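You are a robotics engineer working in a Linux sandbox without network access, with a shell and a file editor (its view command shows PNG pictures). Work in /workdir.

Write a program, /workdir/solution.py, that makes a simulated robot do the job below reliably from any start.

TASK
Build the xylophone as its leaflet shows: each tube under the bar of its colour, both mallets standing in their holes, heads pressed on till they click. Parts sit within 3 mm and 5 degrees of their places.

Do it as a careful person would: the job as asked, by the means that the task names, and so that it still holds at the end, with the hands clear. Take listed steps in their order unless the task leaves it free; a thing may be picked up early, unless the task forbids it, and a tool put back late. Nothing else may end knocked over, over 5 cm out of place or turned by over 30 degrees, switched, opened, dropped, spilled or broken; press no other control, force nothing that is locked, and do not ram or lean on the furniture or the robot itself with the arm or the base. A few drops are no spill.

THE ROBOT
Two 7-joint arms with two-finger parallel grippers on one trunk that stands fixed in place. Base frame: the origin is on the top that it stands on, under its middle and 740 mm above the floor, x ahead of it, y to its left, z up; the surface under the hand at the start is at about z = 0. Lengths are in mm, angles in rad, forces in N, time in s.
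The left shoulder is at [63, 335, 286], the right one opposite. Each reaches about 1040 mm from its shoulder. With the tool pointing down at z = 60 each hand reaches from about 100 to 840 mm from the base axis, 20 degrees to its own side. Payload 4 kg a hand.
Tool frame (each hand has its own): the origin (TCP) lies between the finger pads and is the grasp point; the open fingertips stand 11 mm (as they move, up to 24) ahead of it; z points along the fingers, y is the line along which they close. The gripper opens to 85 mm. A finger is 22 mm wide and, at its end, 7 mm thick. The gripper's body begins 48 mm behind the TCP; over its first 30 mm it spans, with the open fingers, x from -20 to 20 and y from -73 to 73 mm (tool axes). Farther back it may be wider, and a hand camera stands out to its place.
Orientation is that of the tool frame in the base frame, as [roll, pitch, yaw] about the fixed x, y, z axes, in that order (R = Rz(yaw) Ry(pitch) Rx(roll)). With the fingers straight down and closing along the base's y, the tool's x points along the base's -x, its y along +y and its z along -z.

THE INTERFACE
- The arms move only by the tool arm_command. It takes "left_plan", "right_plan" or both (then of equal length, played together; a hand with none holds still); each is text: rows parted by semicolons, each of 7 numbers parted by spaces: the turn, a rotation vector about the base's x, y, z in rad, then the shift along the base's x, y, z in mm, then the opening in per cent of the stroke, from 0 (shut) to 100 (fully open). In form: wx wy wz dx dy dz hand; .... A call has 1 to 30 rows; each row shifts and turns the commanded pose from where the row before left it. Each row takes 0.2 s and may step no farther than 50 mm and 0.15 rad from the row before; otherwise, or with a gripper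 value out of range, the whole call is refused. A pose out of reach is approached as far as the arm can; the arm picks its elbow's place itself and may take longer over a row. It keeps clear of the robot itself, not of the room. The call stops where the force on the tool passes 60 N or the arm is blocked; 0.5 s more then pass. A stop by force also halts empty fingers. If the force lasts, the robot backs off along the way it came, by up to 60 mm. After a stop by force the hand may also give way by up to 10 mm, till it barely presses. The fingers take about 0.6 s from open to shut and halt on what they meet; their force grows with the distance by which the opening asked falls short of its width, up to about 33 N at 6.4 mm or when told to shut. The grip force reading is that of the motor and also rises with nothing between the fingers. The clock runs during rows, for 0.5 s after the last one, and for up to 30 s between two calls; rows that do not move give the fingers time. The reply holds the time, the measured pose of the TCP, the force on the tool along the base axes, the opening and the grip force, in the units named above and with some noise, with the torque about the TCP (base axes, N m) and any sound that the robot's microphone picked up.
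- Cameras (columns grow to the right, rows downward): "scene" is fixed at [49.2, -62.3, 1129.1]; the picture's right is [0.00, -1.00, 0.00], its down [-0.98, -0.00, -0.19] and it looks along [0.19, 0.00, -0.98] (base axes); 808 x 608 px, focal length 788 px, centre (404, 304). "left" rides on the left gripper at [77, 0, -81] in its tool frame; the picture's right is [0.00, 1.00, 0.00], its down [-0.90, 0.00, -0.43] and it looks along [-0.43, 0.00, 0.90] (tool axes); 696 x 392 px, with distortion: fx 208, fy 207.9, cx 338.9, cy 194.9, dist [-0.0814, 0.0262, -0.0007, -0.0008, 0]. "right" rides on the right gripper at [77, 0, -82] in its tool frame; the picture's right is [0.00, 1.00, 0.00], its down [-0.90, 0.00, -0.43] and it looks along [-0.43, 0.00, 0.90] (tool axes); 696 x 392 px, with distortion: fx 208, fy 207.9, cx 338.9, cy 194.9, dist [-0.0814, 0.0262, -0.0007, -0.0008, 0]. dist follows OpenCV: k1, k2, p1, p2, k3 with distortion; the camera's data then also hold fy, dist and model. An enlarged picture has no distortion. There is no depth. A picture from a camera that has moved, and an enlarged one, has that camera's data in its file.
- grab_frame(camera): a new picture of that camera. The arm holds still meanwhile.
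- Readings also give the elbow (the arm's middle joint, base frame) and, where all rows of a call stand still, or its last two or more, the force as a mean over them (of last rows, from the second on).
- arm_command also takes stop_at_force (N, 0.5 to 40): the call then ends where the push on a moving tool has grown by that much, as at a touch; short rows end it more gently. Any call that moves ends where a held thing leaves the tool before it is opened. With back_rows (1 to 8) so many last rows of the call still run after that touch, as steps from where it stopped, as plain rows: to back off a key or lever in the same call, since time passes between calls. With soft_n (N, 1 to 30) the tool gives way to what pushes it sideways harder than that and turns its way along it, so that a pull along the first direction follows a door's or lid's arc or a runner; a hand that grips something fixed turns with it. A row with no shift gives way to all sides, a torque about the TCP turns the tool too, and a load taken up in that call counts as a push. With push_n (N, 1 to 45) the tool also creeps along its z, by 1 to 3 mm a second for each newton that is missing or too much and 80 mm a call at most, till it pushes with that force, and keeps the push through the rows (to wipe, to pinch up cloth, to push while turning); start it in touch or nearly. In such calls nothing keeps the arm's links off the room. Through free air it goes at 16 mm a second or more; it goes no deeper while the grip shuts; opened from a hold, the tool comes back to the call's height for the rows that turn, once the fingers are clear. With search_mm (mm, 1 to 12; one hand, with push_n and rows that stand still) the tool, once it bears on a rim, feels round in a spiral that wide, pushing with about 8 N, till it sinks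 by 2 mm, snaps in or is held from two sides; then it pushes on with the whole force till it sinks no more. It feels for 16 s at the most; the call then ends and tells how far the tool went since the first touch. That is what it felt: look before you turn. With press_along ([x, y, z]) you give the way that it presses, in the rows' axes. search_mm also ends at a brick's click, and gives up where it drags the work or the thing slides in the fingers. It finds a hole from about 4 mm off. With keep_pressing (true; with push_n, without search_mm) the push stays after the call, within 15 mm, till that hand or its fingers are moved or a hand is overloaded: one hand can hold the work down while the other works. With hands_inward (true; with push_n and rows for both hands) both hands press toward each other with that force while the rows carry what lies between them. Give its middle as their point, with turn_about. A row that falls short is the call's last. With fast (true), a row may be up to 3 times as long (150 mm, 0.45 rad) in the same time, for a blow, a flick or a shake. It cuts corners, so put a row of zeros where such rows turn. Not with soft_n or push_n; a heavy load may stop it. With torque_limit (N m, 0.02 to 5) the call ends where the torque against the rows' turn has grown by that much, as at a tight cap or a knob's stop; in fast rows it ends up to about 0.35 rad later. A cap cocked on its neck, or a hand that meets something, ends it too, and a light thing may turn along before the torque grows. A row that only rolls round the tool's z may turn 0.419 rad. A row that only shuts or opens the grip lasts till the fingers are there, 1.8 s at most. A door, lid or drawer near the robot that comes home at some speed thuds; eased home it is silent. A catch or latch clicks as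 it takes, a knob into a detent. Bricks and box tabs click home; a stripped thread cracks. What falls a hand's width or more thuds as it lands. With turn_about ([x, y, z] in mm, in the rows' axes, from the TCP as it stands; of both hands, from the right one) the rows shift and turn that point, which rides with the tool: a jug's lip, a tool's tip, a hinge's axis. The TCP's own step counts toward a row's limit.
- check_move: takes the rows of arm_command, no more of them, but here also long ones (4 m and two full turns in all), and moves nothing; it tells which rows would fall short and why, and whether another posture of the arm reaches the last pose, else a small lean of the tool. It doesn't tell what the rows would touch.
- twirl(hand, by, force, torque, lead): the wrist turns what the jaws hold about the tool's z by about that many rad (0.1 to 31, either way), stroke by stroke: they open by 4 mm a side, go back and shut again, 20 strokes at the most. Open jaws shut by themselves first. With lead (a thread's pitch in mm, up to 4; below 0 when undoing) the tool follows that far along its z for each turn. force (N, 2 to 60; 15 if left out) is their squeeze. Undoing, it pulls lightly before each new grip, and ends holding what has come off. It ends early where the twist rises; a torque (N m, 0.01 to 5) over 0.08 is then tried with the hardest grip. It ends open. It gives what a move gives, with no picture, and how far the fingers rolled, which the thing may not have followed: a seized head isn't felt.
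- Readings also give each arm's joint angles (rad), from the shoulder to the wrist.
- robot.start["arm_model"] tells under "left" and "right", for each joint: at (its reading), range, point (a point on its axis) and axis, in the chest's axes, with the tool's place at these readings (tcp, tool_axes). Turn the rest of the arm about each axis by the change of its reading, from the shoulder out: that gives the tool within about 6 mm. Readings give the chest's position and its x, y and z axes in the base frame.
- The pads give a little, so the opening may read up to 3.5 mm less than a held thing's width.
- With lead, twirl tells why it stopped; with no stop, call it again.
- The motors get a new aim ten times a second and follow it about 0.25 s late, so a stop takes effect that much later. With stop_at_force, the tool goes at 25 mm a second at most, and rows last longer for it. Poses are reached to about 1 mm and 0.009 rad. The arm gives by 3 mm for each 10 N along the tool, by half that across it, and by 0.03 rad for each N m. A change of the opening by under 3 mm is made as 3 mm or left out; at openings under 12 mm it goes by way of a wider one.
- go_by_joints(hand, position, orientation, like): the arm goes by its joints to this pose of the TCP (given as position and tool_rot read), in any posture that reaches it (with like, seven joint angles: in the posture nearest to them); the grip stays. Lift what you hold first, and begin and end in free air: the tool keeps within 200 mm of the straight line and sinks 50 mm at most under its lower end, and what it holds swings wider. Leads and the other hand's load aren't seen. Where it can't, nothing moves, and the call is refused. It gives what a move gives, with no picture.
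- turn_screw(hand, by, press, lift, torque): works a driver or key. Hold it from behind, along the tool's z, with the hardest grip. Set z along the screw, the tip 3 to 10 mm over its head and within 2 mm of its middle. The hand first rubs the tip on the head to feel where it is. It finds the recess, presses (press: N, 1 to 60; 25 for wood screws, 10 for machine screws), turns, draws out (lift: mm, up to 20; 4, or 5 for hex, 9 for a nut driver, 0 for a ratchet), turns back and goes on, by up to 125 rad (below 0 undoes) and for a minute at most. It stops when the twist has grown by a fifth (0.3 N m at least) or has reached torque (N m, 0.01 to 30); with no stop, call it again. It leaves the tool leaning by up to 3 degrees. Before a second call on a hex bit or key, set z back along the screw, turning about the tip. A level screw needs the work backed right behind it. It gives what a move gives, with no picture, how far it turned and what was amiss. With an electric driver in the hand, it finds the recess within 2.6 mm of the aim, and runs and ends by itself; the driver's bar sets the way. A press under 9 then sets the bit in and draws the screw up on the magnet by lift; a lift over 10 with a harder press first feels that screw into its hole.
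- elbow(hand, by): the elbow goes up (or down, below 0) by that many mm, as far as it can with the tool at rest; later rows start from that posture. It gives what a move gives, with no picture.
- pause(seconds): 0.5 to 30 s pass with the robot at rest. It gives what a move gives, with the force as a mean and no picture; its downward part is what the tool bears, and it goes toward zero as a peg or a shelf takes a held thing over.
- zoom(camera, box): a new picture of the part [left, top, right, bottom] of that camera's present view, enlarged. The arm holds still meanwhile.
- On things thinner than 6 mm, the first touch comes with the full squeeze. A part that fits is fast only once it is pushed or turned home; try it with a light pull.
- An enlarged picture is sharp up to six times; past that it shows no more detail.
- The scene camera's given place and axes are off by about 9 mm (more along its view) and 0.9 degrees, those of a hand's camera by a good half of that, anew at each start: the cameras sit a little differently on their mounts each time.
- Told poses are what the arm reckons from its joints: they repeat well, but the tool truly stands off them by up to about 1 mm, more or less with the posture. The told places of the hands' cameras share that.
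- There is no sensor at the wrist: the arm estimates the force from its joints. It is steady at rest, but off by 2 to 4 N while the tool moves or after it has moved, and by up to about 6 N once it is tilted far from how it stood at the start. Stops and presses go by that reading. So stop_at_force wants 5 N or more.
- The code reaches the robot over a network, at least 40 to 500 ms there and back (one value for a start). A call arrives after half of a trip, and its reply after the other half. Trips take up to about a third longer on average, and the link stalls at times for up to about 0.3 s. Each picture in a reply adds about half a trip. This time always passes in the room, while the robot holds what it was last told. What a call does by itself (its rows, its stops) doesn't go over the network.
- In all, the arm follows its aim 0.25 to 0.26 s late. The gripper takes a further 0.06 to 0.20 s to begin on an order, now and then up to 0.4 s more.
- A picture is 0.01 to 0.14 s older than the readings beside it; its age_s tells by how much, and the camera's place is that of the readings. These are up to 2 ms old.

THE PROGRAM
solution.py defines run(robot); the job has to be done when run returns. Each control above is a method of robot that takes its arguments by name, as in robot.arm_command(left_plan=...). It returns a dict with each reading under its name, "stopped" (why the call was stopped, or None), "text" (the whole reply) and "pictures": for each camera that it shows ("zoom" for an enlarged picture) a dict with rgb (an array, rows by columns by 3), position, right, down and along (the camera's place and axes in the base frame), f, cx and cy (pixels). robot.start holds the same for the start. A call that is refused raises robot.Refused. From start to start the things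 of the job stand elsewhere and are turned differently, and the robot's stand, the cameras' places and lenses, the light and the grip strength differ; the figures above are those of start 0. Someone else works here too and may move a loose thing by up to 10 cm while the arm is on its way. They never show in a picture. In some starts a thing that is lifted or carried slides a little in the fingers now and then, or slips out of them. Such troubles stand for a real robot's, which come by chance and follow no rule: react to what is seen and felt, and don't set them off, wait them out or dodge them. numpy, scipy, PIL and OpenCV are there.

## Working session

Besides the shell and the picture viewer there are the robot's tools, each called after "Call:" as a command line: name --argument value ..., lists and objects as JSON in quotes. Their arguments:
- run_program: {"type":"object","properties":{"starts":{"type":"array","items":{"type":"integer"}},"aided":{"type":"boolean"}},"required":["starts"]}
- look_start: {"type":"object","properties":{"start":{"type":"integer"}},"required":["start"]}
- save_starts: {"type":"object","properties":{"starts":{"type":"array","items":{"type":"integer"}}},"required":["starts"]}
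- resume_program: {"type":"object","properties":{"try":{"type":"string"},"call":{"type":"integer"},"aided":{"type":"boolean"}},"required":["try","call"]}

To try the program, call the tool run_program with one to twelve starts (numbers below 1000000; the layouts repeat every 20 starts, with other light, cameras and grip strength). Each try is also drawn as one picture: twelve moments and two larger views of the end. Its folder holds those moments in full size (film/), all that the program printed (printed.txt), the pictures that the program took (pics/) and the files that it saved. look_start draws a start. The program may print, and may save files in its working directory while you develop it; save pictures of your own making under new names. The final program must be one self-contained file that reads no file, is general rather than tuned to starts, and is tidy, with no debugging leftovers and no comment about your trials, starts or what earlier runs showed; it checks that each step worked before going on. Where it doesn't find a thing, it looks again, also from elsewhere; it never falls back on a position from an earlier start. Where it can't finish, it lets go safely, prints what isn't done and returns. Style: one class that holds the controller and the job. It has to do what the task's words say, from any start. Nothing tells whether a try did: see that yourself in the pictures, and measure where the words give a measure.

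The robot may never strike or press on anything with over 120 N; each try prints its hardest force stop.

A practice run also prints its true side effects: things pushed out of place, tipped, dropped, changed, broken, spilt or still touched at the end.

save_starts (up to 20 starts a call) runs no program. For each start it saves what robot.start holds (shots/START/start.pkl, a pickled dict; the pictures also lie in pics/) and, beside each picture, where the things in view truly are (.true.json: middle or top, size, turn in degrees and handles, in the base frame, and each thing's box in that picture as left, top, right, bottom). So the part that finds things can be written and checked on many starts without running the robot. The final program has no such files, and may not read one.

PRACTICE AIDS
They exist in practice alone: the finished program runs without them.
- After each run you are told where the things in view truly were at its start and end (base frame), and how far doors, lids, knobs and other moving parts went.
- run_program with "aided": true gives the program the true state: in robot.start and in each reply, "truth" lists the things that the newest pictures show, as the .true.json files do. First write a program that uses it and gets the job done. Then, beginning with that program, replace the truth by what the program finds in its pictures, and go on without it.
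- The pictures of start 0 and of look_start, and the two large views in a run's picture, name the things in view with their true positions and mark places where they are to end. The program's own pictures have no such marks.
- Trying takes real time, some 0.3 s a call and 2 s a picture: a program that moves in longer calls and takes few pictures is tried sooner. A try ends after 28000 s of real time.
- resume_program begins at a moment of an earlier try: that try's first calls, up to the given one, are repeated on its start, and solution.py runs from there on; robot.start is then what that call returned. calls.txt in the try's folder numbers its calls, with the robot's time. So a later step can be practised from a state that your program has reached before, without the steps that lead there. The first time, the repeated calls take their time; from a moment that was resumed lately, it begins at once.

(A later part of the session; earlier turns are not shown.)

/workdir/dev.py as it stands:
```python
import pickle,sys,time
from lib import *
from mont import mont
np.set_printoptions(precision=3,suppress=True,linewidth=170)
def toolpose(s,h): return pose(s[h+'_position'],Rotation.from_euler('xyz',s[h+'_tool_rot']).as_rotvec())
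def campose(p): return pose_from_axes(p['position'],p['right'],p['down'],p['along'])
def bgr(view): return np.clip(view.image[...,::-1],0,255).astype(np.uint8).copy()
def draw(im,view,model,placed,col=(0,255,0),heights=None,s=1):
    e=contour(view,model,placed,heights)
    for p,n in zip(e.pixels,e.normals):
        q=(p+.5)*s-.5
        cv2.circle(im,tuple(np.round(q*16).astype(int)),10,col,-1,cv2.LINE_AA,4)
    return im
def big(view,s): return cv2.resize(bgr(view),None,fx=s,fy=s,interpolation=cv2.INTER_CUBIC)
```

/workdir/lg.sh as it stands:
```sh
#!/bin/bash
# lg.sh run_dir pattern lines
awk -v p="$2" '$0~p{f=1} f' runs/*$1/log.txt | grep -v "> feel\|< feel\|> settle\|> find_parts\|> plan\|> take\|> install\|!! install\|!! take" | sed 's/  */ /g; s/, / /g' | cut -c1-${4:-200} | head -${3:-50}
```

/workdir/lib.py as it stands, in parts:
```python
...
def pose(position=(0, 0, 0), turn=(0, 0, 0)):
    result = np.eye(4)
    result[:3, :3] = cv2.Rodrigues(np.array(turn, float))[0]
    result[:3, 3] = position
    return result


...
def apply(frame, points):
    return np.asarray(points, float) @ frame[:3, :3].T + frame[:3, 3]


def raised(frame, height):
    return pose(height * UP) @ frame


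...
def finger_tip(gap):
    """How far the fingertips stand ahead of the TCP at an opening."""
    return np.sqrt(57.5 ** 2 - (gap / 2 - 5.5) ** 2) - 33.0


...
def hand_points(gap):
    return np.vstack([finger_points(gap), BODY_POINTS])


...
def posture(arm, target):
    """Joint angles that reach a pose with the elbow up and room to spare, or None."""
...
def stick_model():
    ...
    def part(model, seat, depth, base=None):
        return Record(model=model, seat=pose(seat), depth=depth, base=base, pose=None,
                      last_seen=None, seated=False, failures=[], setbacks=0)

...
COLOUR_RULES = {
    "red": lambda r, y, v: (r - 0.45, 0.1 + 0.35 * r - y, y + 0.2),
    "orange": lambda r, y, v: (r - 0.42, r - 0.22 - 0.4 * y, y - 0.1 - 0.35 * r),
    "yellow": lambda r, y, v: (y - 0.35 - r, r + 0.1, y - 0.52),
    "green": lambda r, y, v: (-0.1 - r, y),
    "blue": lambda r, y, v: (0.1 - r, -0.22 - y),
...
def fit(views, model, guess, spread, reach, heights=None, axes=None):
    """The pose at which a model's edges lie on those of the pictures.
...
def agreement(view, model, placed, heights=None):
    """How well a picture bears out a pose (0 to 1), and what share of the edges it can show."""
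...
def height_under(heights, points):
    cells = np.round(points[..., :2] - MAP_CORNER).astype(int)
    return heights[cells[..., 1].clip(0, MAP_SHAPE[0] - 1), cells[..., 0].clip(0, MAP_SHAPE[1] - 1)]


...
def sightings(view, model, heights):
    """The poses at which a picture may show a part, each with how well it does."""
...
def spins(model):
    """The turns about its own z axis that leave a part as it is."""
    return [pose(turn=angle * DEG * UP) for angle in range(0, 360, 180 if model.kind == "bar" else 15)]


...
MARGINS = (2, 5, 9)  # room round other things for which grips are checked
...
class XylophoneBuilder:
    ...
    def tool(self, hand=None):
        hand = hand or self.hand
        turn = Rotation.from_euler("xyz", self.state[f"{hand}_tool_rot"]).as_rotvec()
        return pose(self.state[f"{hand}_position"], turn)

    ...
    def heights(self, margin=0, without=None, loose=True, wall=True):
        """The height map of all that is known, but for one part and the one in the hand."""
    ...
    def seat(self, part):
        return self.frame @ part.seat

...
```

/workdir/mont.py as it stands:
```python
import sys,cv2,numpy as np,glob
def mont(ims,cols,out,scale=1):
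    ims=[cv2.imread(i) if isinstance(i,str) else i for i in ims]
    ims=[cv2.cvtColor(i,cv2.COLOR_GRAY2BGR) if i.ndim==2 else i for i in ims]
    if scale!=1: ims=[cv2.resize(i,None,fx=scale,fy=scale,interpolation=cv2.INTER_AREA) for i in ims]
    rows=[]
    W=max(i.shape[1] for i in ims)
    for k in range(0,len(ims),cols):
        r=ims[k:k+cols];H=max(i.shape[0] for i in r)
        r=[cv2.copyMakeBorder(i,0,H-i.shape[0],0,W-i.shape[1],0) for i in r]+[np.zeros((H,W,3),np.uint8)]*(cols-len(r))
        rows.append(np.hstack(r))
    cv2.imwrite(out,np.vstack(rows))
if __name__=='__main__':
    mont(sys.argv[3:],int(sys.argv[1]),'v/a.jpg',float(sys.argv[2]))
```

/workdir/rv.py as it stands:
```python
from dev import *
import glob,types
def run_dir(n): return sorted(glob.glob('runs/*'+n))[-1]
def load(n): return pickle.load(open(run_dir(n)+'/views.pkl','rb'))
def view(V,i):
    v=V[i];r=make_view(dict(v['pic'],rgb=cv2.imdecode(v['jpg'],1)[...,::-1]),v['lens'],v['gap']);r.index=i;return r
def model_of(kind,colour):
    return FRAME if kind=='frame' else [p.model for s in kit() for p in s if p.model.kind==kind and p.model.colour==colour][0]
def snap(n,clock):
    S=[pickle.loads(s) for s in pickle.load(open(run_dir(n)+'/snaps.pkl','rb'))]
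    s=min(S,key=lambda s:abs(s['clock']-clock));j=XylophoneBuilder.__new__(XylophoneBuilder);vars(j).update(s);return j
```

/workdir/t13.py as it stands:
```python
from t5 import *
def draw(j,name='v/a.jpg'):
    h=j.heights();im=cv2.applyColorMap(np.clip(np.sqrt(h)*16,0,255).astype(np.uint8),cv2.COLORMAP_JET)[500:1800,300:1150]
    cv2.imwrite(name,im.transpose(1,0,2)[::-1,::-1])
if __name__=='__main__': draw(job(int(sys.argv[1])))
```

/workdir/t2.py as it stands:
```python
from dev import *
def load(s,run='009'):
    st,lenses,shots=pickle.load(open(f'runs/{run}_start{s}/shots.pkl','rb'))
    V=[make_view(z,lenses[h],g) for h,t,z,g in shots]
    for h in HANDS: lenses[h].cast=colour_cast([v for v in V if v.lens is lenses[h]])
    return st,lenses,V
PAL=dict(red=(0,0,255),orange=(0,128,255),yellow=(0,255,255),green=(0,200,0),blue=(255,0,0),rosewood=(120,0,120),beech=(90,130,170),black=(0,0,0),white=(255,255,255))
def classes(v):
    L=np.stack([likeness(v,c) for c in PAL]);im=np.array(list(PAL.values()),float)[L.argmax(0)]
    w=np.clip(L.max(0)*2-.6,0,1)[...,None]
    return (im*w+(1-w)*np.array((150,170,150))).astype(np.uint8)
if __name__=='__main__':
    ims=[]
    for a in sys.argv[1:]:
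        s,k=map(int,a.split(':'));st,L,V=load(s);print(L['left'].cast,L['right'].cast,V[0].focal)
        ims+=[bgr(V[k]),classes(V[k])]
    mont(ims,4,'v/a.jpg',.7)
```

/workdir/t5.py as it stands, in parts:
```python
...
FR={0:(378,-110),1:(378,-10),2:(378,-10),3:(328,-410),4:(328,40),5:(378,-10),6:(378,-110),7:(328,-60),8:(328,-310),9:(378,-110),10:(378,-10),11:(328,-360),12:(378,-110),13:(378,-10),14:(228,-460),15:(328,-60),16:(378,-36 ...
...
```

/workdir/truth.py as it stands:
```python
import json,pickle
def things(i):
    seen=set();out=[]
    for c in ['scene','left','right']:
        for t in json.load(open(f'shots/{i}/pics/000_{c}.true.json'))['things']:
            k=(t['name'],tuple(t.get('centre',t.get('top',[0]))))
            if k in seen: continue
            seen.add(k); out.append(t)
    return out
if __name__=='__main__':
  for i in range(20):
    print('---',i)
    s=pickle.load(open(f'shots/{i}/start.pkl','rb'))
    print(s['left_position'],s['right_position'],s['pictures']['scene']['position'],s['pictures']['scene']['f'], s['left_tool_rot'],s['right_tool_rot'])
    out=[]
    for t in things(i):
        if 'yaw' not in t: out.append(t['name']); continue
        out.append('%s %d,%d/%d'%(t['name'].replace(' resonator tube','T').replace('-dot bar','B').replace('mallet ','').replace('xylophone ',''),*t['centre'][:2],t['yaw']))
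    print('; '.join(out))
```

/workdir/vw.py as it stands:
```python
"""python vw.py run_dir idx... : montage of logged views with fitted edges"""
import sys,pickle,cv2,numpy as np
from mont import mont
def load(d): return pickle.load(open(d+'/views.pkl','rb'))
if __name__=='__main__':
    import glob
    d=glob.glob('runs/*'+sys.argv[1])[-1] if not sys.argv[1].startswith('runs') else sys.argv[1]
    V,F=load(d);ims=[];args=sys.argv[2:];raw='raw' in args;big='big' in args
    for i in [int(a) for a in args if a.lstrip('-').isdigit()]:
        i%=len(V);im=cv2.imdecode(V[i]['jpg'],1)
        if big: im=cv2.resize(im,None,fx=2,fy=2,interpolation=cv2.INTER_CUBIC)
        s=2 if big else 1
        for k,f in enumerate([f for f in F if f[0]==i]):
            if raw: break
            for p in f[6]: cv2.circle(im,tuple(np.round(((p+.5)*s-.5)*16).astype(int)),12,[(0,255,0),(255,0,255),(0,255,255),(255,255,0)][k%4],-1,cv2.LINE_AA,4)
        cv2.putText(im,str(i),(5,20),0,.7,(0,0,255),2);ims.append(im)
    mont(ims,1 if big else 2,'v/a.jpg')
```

```bash
cd /workdir && ./lg.sh 013_start134 "choose red bar" 400 230 | grep -v "fit \|> sits\|< sits\|> enter\|< enter\|> let_go" | awk '$1>360 && $1<413' | sed 's/ q [-0-9. ]*/ /' | cut -c1-170 | head -40; grep -B7 "did not get" runs/013_start134/log.txt | sed 's/  */ /g; s/, / /g' | cut -c1-330 | grep -v "plan\|!!"; python t13.py 14
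```

```text
 361.2 TRUE green patch lead [173.0 79.0 3.0] None None
 361.2 < find_parts [blue bar]
 361.2 < plan {hand=right take={tool=<252.1 -169.2 29.2|0 19> gap=35.00 cost=1.44} leave={tool=<234.8 -356.0 123.4|0 20> goal=<228.7 -356.0 94.2|0 57> drop=6 cost=2.42} c
 361.2 > travel <252.1 -169.2 149.2|0 19>
 361.2 #247 arm r 6 [253.0 -169.2 150.0] F [-2.1 -1.3 -0.6] gap 85.1 
 364.1 < find_parts [red bar,blue bar,green bar,yellow bar]
 364.1 < plan {hand=right take={tool=<185.2 -168.7 28.4|0 40> gap=40.00 cost=0.32} leave={tool=<168.2 -356.2 122.6|0 40> goal=<228.7 -356.0 94.2|0 57> drop=6 cost=2.36} c
 364.1 > travel <185.2 -168.7 148.4|0 40>
 364.1 #250 arm r 6 [185.1 -168.6 148.8] F [0.1 -0.7 -0.4] gap 85.1 
 367.2 < find_parts [blue bar]
 367.2 < plan {hand=right take={tool=<252.1 -169.3 29.2|0 19> gap=35.00 cost=1.44} leave={tool=<234.8 -356.0 123.4|0 20> goal=<228.7 -356.0 94.2|0 57> drop=6 cost=2.42} c
 367.2 > travel <252.1 -169.3 149.2|0 19>
 367.2 #253 arm r 6 [252.5 -168.6 149.5] F [-2.5 -0.7 -0.4] gap 85.1 
 370.2 < find_parts [red bar,blue bar,green bar,yellow bar]
 370.2 > choose [red bar,yellow bar,green bar,blue bar]
 370.2 < plan {hand=right take={tool=<327.8 -43.3 29.2|0 20> gap=48.00 cost=0.03} leave={tool=<235.1 -440.0 123.4|0 20> goal=<229.0 -440.0 94.2|0 57> drop=6 cost=2.31} co
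 370.2 < choose yellow bar
 370.2 < plan {hand=right take={tool=<327.8 -43.3 29.2|0 20> gap=48.00 cost=0.03} leave={tool=<235.1 -440.0 123.4|0 20> goal=<229.0 -440.0 94.2|0 57> drop=6 cost=2.31} co
 370.2 > travel <327.8 -43.3 149.2|0 20>
 370.2 #256 arm r 7 [327.3 -43.4 148.9] F [-1.2 -3.8 -1.1] gap 85.1 
 373.9 < find_parts [yellow bar,green bar,red bar]
 373.9 < plan {hand=right take={tool=<328.4 -43.9 29.2|0 19> gap=48.00 cost=0.03} leave={tool=<235.1 -440.0 123.4|0 20> goal=<229.0 -440.0 94.2|0 57> drop=6 cost=2.31} co
 373.9 #258 arm r 6 [328.3 -44.5 58.6] F [-1.3 -1.6 0.7] gap 48.4 
 376.7 #260 arm r 8 {'stop_at_force': 8.0} [326.2 -43.4 29.1] F [-0.3 -1.1 0.2] gap 48.4 
 379.0 #262 arm r 1 [326.3 -43.5 29.2] F [-0.5 -1.7 0.0] gap 27.9 
 380.9 #263 arm r 4 [326.3 -43.7 69.7] F [-0.8 -1.1 -1.9] gap 27.9 
 382.3 < take {hand=right take={tool=<328.4 -43.9 29.2|0 19> gap=48.00 cost=0.03} leave={tool=<235.1 -440.0 123.4|0 20> goal=<229.0 -440.0 94.2|0 57> drop=6 cost=2.31} co
 382.3 > insert yellow bar
 382.3 > travel <235.7 -440.0 197.4|0 19>
 382.3 #265 arm r 15 [236.0 -440.6 197.0] F [-0.8 -1.0 -0.9] gap 27.9 
 386.0 TRUE yellow-dot bar [232.0 -440.0 174.0] -90.0 0
 386.0 #267 arm r 3 [232.6 -439.0 159.7] F [-0.7 -1.1 -1.0] gap 27.9 
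 387.4 TRUE yellow-dot bar [228.0 -439.0 137.0] -90.0 0
 387.4 #269 arm r 2 [231.6 -438.7 145.6] F [-0.3 0.0 0.6] gap 27.9 
 388.7 #270 arm r 6 {'stop_at_force': 8.0} [231.9 -439.0 135.4] F [-1.3 -0.6 0.1] gap 27.9 
 390.5 #271 arm r 2 {'stop_at_force': 12.0} [232.3 -438.5 129.0] F [-0.4 -2.0 0.4] gap 27.9 
 391.4 #272 arm r 1 [232.4 -438.6 129.1] F [-0.4 -2.1 0.8] gap 34.1 
 392.9 #273 arm r 4 [232.4 -438.1 154.0] F [-1.1 -1.3 -2.2] gap 34.1 
 394.3 #274 arm r 4 [232.3 -437.9 223.7] F [0.0 -1.5 -2.0] gap 34.1 
 395.7 TRUE yellow-dot bar [228.0 -438.0 100.0] -90.0 0
 514.5 > travel <150.0 -650.0 400.0|-74 0>
 514.5 #368 arm r 18 [149.9 -650.4 400.2] F [-1.8 -0.5 -1.8] gap 34.1 q -1.8 0.1 -0.5 1.5 0.0 1.6 -0.0 
 522.6 > travel <449.4 585.0 154.9|-89 34>
 522.6 #370 arm l 27 [447.3 589.7 160.0] F [-9.1 6.0 14.0] gap 85.6 q -1.1 0.9 -0.6 1.3 -0.1 1.4 2.2 
 528.7 #371 arm l 2 [448.6 589.6 160.7] F [-15.4 10.5 24.9] gap 85.6 q -1.1 0.9 -0.6 1.3 -0.1 1.4 2.2 
--
 600.4 < choose mallet stick
 600.4 > take mallet stick
 600.4 > travel <449.4 585.0 154.9|-89 34>
 600.4 #420 arm l 20 [446.0 588.0 162.5] F [-9.4 1.0 18.9] gap 86.0 q -1.4 1.2 -1.4 1.3 0.6 1.6 1.7 
 609.1 #421 arm l 2 [449.8 587.4 163.9] F [-17.3 2.7 34.8] gap 85.6 q -1.4 1.2 -1.4 1.3 0.6 1.6 1.7 
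```

```bash
cd /workdir && python - <<'E'
from t5 import *
import collections
R=collections.defaultdict(list)
for i in range(20):
    T=things(i);f=np.array(FR[i])
    for t in T:
        if 'centre' in t:
            n=t['name'];n='tube' if 'resonator' in n else 'bar' if '-dot' in n else n
            R[n].append((*(np.array(t['centre'][:2])-f),t.get('foot_top_z',[0,0])[1],*t.get('size',[0,0])[:2]))
for n,v in R.items():
    v=np.array(v)
    if v[:,2].max()>20 or n=='bar': print(n,len(v),'dx',v[:,0].min(),v[:,0].max(),'dy',v[:,1].min(),v[:,1].max(),'top',v[:,2].max(),v[0,3:])
E
grep -h "TRUE" runs/013_start*/log.txt | grep -i "leaflet\|synth" | sed 's/.*TRUE//' | sort | uniq -c | head -30; cat t8.py
```

```text
tube 100 dx -260.0 248.0 dy -419.0 119.0 top 75.0 [30. 30.]
bar 100 dx -246.0 162.0 dy -45.0 445.0 top 12.0 [ 28. 190.]
mallet stick 40 dx -38.0 135.0 dy -391.0 -284.0 top 26.0 [11. 11.]
mallet head 40 dx -210.0 173.0 dy -398.0 111.0 top 23.0 [25. 25.]
xylophone frame 12 dx 0.0 0.0 dy 0.0 0.0 top 113.0 [270. 130.]
xylophone leaflet 12 dx 207.0 256.0 dy -19.0 70.0 top 265.0 [420. 193.]
stick rest 10 dx -27.0 134.0 dy -349.0 -307.0 top 21.0 [ 84. 120.]
      1  xylophone leaflet [483.0, -460.0, 133.0] -90.0 0
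"""detection scores in overview/survey pictures of runs: python t8.py pattern"""
from rv import *
from truth import things
from t5 import tname
import collections,re
M=list({p.model.name:p.model for s in kit() for p in s}.values())
good=collections.defaultdict(list);bad=collections.defaultdict(list)
for d in sorted(glob.glob('runs/'+sys.argv[1])):
    V,F=pickle.load(open(d+'/views.pkl','rb'));lay=int(d.split('start')[1])%20;T=things(lay)
    S=[pickle.loads(s) for s in pickle.load(open(d+'/snaps.pkl','rb'))];fitted={f[0] for f in F}
    for i in range(len(V)):
        if i in fitted: continue
        j=XylophoneBuilder.__new__(XylophoneBuilder);vars(j).update(min(S,key=lambda s:abs(s['clock']-V[i]['clock'])));j.held=None
        v=view(V,i);h=j.heights(loose=False,wall=False)
        for m in M:
            if all(p.seated for p in j.parts if p.model.name==m.name): continue
            tr=[np.array(t['centre'][:2]) for t in T if t['name']==tname(m)]
            got=[]
            for sc,sh,P in sorted(sightings(v,m,h),key=lambda a:-a[0]):
                if sh<(.85 if m.kind=='stick' else .55): continue
                c=apply(P,(0,0,85 if m.kind=='stick' else 0))[:2]
                if any(np.linalg.norm(c-o)<20 for o in got): continue
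                got.append(c)
                (good if min(np.linalg.norm(c-t) for t in tr)<14 else bad)[m.name].append((round(sc,2),d[-7:],i))
for m in M: print(m.name,len(good[m.name]),np.percentile([g[0] for g in good[m.name]],[5,25,50]).round(2),sorted(good[m.name])[:2],'BAD',sorted(bad[m.name])[-2:])
```

```bash
cd /workdir && python vw.py 013_start134 0 1 2 3 4 5 6 7 raw; grep -m3 "< find_parts" runs/013_start134/log.txt | cut -c1-250; python - <<'E'
from rv import *
j=snap('013_start134',100);V,F=load('013_start134')
for p in j.steps[2]: print(None if p.pose is None else apply(p.pose,(0,0,85)).round())
h=j.heights(loose=False,wall=False);m=stick_model()
for i in range(8):
    v=view(V,i)
    for sc,sh,P in sightings(v,m,h):
        if sc>.55: print(i,round(sc,2),round(sh,2),apply(P,(0,0,85)).round())
E
```

```text
  86.6  < find_parts [blue bar,yellow bar,green bar,orange bar,red bar,mallet head,blue tube,mallet head,yellow tube,red tube,orange tube,mallet stick,mallet stick]
 125.0   < find_parts [blue bar,yellow bar,orange bar,green bar,red bar,mallet head,mallet head,orange tube,blue tube,yellow tube,red tube,mallet stick]
 159.3   < find_parts [blue bar,green bar,orange bar,yellow bar,red bar,mallet head,mallet head,green tube,blue tube,yellow tube,orange tube,red tube]
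[451. 555.  19.]
[245. 433.  19.]
1 0.63 1.0 [451. 559.  19.]
1 0.64 1.0 [447. 465.  19.]
1 0.58 1.0 [454. 673.  19.]
1 0.6 1.0 [446. 257.  19.]
2 0.61 1.0 [451. 337.  19.]
3 0.68 0.84 [247. 490.  19.]
3 0.65 1.0 [245. 399.  19.]
3 0.67 0.61 [242. 556.  19.]
3 0.58 0.78 [246. 467.  19.]
3 0.69 0.73 [246. 523.  19.]
3 0.61 0.95 [247. 457.  19.]
3 0.56 1.0 [242. 361.  19.]
4 0.56 0.55 [  364. -1033.    19.]
4 0.62 1.0 [ 122. -705.   19.]
4 0.65 1.0 [ 213. -752.   19.]
4 0.64 1.0 [  99. -747.   19.]
4 0.7 1.0 [ 192. -799.   19.]
5 0.69 1.0 [ 594. -990.   19.]
5 0.76 0.7 [  342. -1120.    19.]
7 0.66 1.0 [ 125. -708.   19.]
7 0.88 0.77 [ 214. -754.   19.]
7 0.6 1.0 [ 102. -751.   19.]
7 0.87 0.67 [ 191. -798.   19.]
```

View /workdir/v/a.jpg

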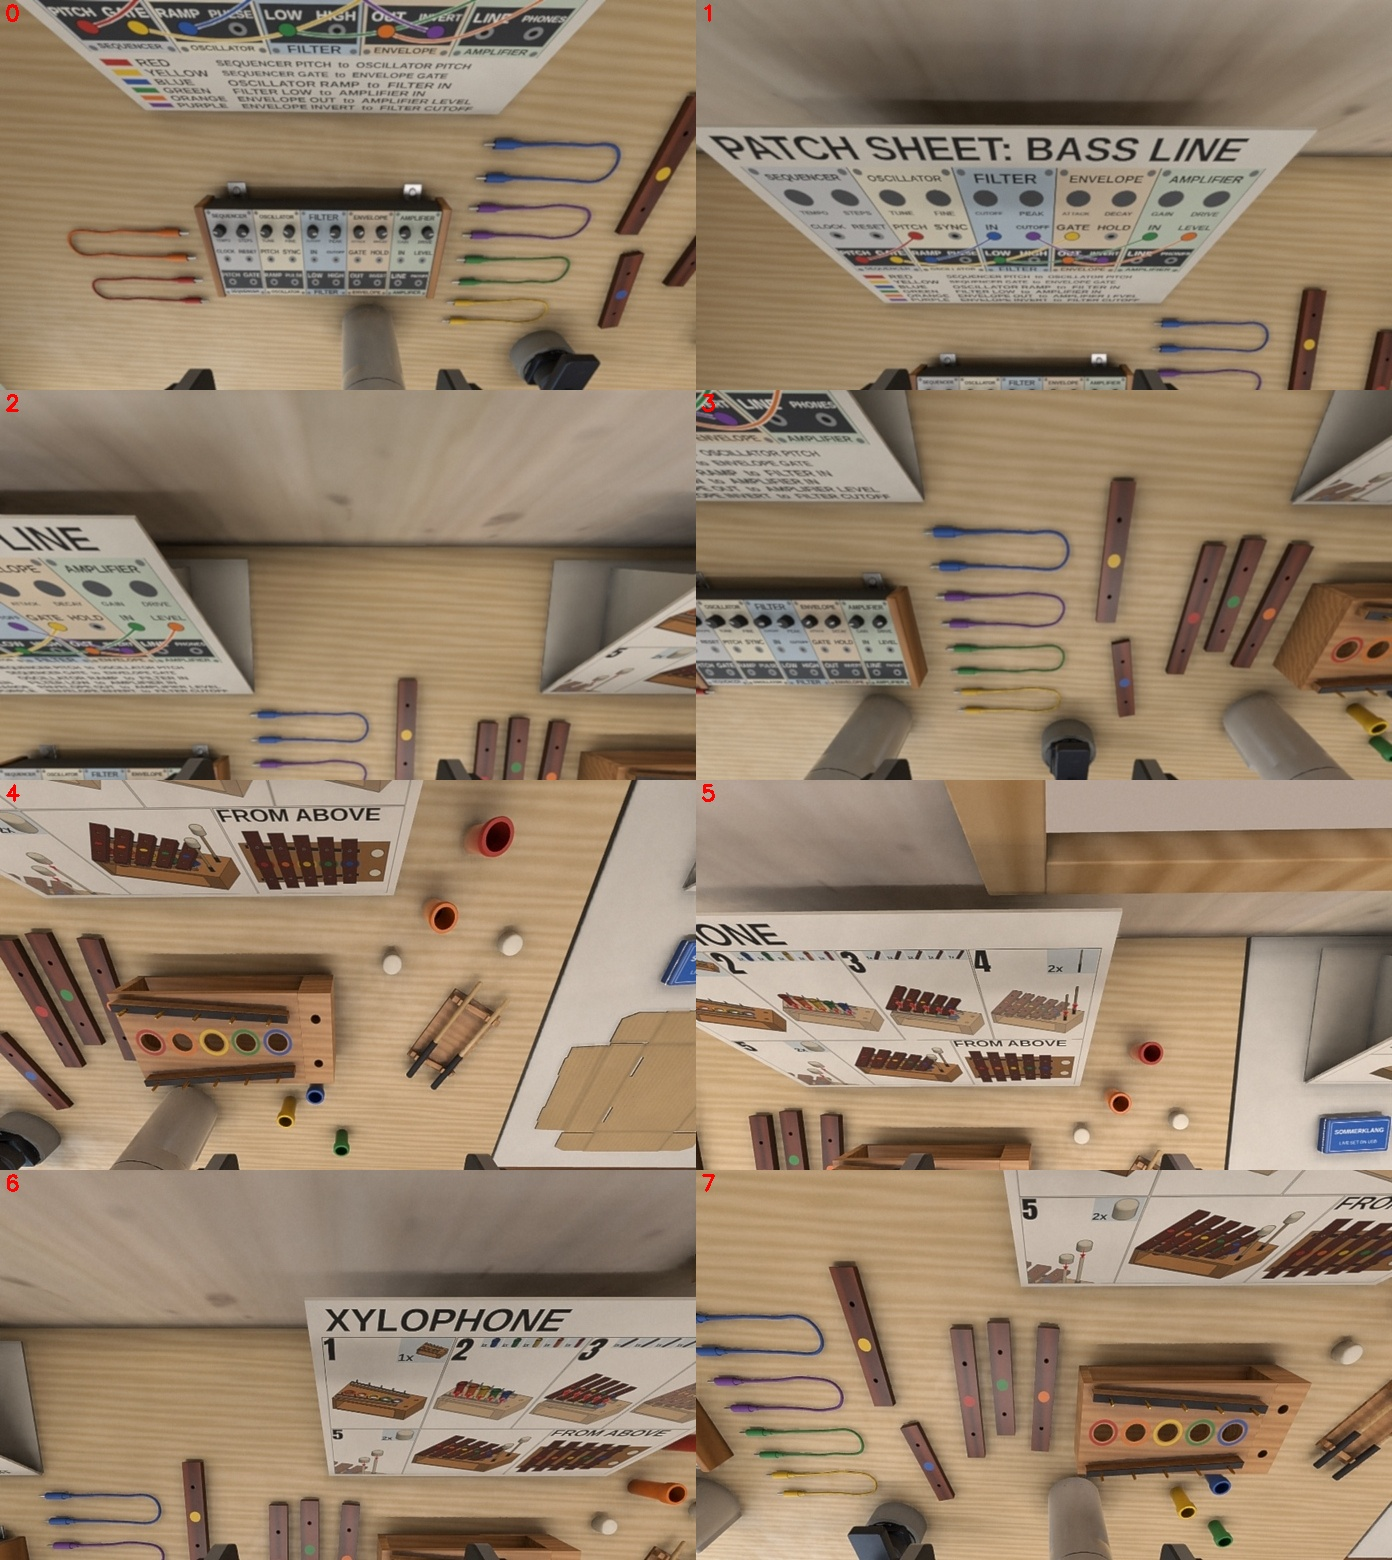

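```bash
cd /workdir && cat > t15.py <<'E'
from rv import *
import lib
from truth import things
RULES={'black':COLOUR_RULES['black'],
 'b2':lambda r,y,v:(0.14-r+0.3*np.maximum(-v-0.8,0), r+0.3, 0.16-y+0.3*np.maximum(-v-0.8,0), y+0.35, (-0.3-v)/3),
 'b3':lambda r,y,v:(0.06-r-0.2*v, r+0.3, 0.08-y-0.2*v, y+0.35, (-0.4-v)/3)}
COLOUR_RULES.update(RULES)
if sys.argv[1]=='a':
  for run in ['012_start120','012_start126','012_start127']:
    V,F=load(run);done=set()
    for f in F:
        if f[1]=='measure_grip' and f[2]=='stick' and f[0] not in done:
            done.add(f[0]);v=view(V,f[0]);out=[];ref=None
            for col in('dark','b2','b3'):
                m=stick_model();m.solids[0].colour=col
                r=fit([v],m,f[4],(0.01,0.06,0.01,2,.7,2),8,axes=v.tool@pose((0,0,finger_tip(7)-6)));ref=r if ref is None else ref
                out.append('%s %.1f %.2f'%(col,np.linalg.norm((r-ref)[:3,3]),agreement(v,m,r)[0]))
            print(f[0],*out,sep=' | ')
else:
  for col in('black','dark','b2','b3'):
    m=stick_model();m.solids[0].colour=col;m.colour=col if col!='dark' else 'black';good=[];bad=[]
    for d in sorted(glob.glob('runs/013_start*')):
        V,F=pickle.load(open(d+'/views.pkl','rb'));T=things(int(d.split('start')[1])%20);j=snap(d[5:],0);h=j.heights(loose=False,wall=False)
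        tr=[np.array(t['centre'][:2]) for t in T if t['name']=='mallet stick'];best=[0,0];b=0
        for i in range(8):
            for sc,sh,P in sightings(view(V,i),m,h):
                c=apply(P,(0,0,85))[:2];k=np.argmin([np.linalg.norm(c-t) for t in tr])
                if sh<.85: continue
                if np.linalg.norm(c-tr[k])<14: best[k]=max(best[k],sc)
                elif abs(c[1]-j.frame[1,3])<560 and min(np.linalg.norm(apply(P,(0,0,-15))[:2]-t) for t in tr)>20: b=max(b,sc)
        good+=best;bad.append(b)
    print(col,np.round(good,2),np.round(bad,2))
E
python t15.py a & python t15.py b; wait
```

```text
77 | dark 0.0 0.96 | b2 0.2 0.98 | b3 0.2 0.98
78 | dark 0.0 1.00 | b2 0.1 1.00 | b3 0.0 1.00
83 | dark 0.0 1.00 | b2 0.0 1.00 | b3 0.0 1.00
84 | dark 0.0 1.00 | b2 0.0 1.00 | b3 0.0 1.00
85 | dark 0.0 1.00 | b2 0.1 1.00 | b3 0.0 1.00
79 | dark 0.0 0.95 | b2 0.0 0.97 | b3 0.0 0.97
80 | dark 0.0 1.00 | b2 0.0 1.00 | b3 0.0 1.00
85 | dark 0.0 1.00 | b2 0.0 1.00 | b3 0.0 1.00
86 | dark 0.0 1.00 | b2 0.0 1.00 | b3 0.0 1.00
77 | dark 0.0 1.00 | b2 0.0 1.00 | b3 0.0 1.00
78 | dark 0.0 1.00 | b2 0.2 1.00 | b3 0.2 1.00
83 | dark 0.0 1.00 | b2 0.0 1.00 | b3 0.0 1.00
84 | dark 0.0 1.00 | b2 0.0 1.00 | b3 0.0 1.00
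black [0.96 0.96 1.   0.99 0.94 0.98 0.82 0.78 0.92 0.98 0.99 0.98 0.95 0.93 1.   0.99] [0.95 0.46 0.41 0.42 0.62 0.39 0.42 0.42]
dark [0.95 0.96 0.97 0.96 0.94 0.93 0.65 0.7  0.92 0.95 0.98 0.97 0.95 0.92 0.95 0.92] [0.87 0.34 0.46 0.69 0.48 0.22 0.4  0.31]
b2 [0.97 0.99 1.   0.99 0.95 0.97 0.72 0.73 0.92 1.   1.   1.   0.98 0.94 0.95 0.99] [0.33 0.5  0.41 0.48 0.62 0.39 0.42 0.42]
b3 [0.98 0.99 1.   0.99 0.97 0.96 0.6  0.8  0.96 0.98 1.   0.99 0.97 0.95 1.   1.  ] [0.97 0.54 0.55 0.74 0.78 0.57 0.43 0.61]
```

```bash
cd /workdir && python - <<'E'
from rv import *
j=snap('013_start130',331.1);part=j.held.part;maps=[j.heights(m) for m in MARGINS]
for sp in spins(part.model):
    tool=j.seat(part)@sp@j.held.grip
    for drop in (6,7,8):
        pts=apply(raised(tool,drop),hand_points(34));d=pts[:,2]-height_under(maps[0],pts);k=d.argmin()
        print(drop,tool[:3,3].round(1),d[k].round(1),hand_points(34)[k].round(1),pts[k].round(1),posture(j.arms[j.hand],tool) is not None)
print([p.pose[:3,3].round(1) for p in j.steps[1][:2]],j.seat(part)[:3,3])
E
python vw.py 013_start134 76 77 78 79; ./lg.sh 013_start134 "choose green bar" 14 200
```

```text
6 [371.    9.4 123.1] 1.0 [ 9.  27.8 17.6] [368.1  37.2 109.5] True
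7 [371.    9.4 123.1] 2.0 [ 9.  27.8 17.6] [368.1  37.2 110.5] True
8 [371.    9.4 123.1] 3.0 [ 9.  27.8 17.6] [368.1  37.2 111.5] True
6 [383.3   9.6 123.1] 1.0 [  9.  -27.8  17.6] [385.3  37.5 109.5] True
7 [383.3   9.6 123.1] 2.0 [  9.  -27.8  17.6] [385.3  37.5 110.5] True
8 [383.3   9.6 123.1] 3.0 [  9.  -27.8  17.6] [385.3  37.5 111.5] True
[array([375.6,  92.5,  94.7]), array([376.6,  52.1,  95.7])] [377.142   9.488  94.318]
 395.7 < choose green bar
 395.7 < plan {hand=right take={tool=<276.3 -219.6 29.2|0 20> gap=35.00 cost=2.42} leave={tool=<234.9 -480.9 123.3|0 20> goal=<228.8 -480.9 94.1|0 57> drop=6 cost=2.25} cost=5.08 aside=False}
 395.7 > travel <276.3 -219.6 149.2|0 20>
 395.7 #277 arm r 9 [276.1 -219.9 148.9] F [-0.9 -1.5 -0.8] gap 85.1 q -0.4 0.6 -1.0 2.1 0.3 1.1 -0.8 
 400.2 < find_parts [green bar,red bar,blue bar]
 400.2 < plan {hand=right take={tool=<347.4 -219.5 29.2|0 20> gap=40.00 cost=0.81} leave={tool=<306.9 -480.6 123.3|0 20> goal=<228.8 -480.9 94.1|0 57> drop=6 cost=2.23} cost=4.47 aside=False}
 400.2 > travel <347.4 -219.5 149.2|0 20>
 400.2 #280 arm r 6 [347.5 -220.0 149.4] F [-1.5 -0.3 0.0] gap 85.1 q -0.3 0.7 -0.9 1.9 0.4 1.2 -0.8 
 403.0 < find_parts [green bar,red bar]
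 403.0 < plan {hand=right take={tool=<347.5 -219.9 29.2|0 20> gap=40.00 cost=0.81} leave={tool=<306.9 -480.6 123.3|0 20> goal=<228.8 -480.9 94.1|0 57> drop=6 cost=2.23} cost=4.47 aside=False}
 403.0 #282 arm r 6 [347.3 -220.1 58.8] F [-1.4 -0.6 -0.5] gap 39.6 q -0.3 0.8 -0.8 2.0 0.5 1.0 -0.8 
 406.5 fit confirm bar view78 at [ 269.4 -219.8 0. ] d [ 0. 0. -0.001] [ 0. -0.2 -0. ] agree 1.00 0.92
 406.5 #284 arm r 6 {'stop_at_force': 8.0} [347.9 -220.8 33.0] F [-1.3 -1.3 -1.0] gap 39.6 q -0.2 0.9 -0.8 2.0 0.5 0.9 -0.9 stopped in row 6 (right hand): 
 408.7 > let_go 40.00
```

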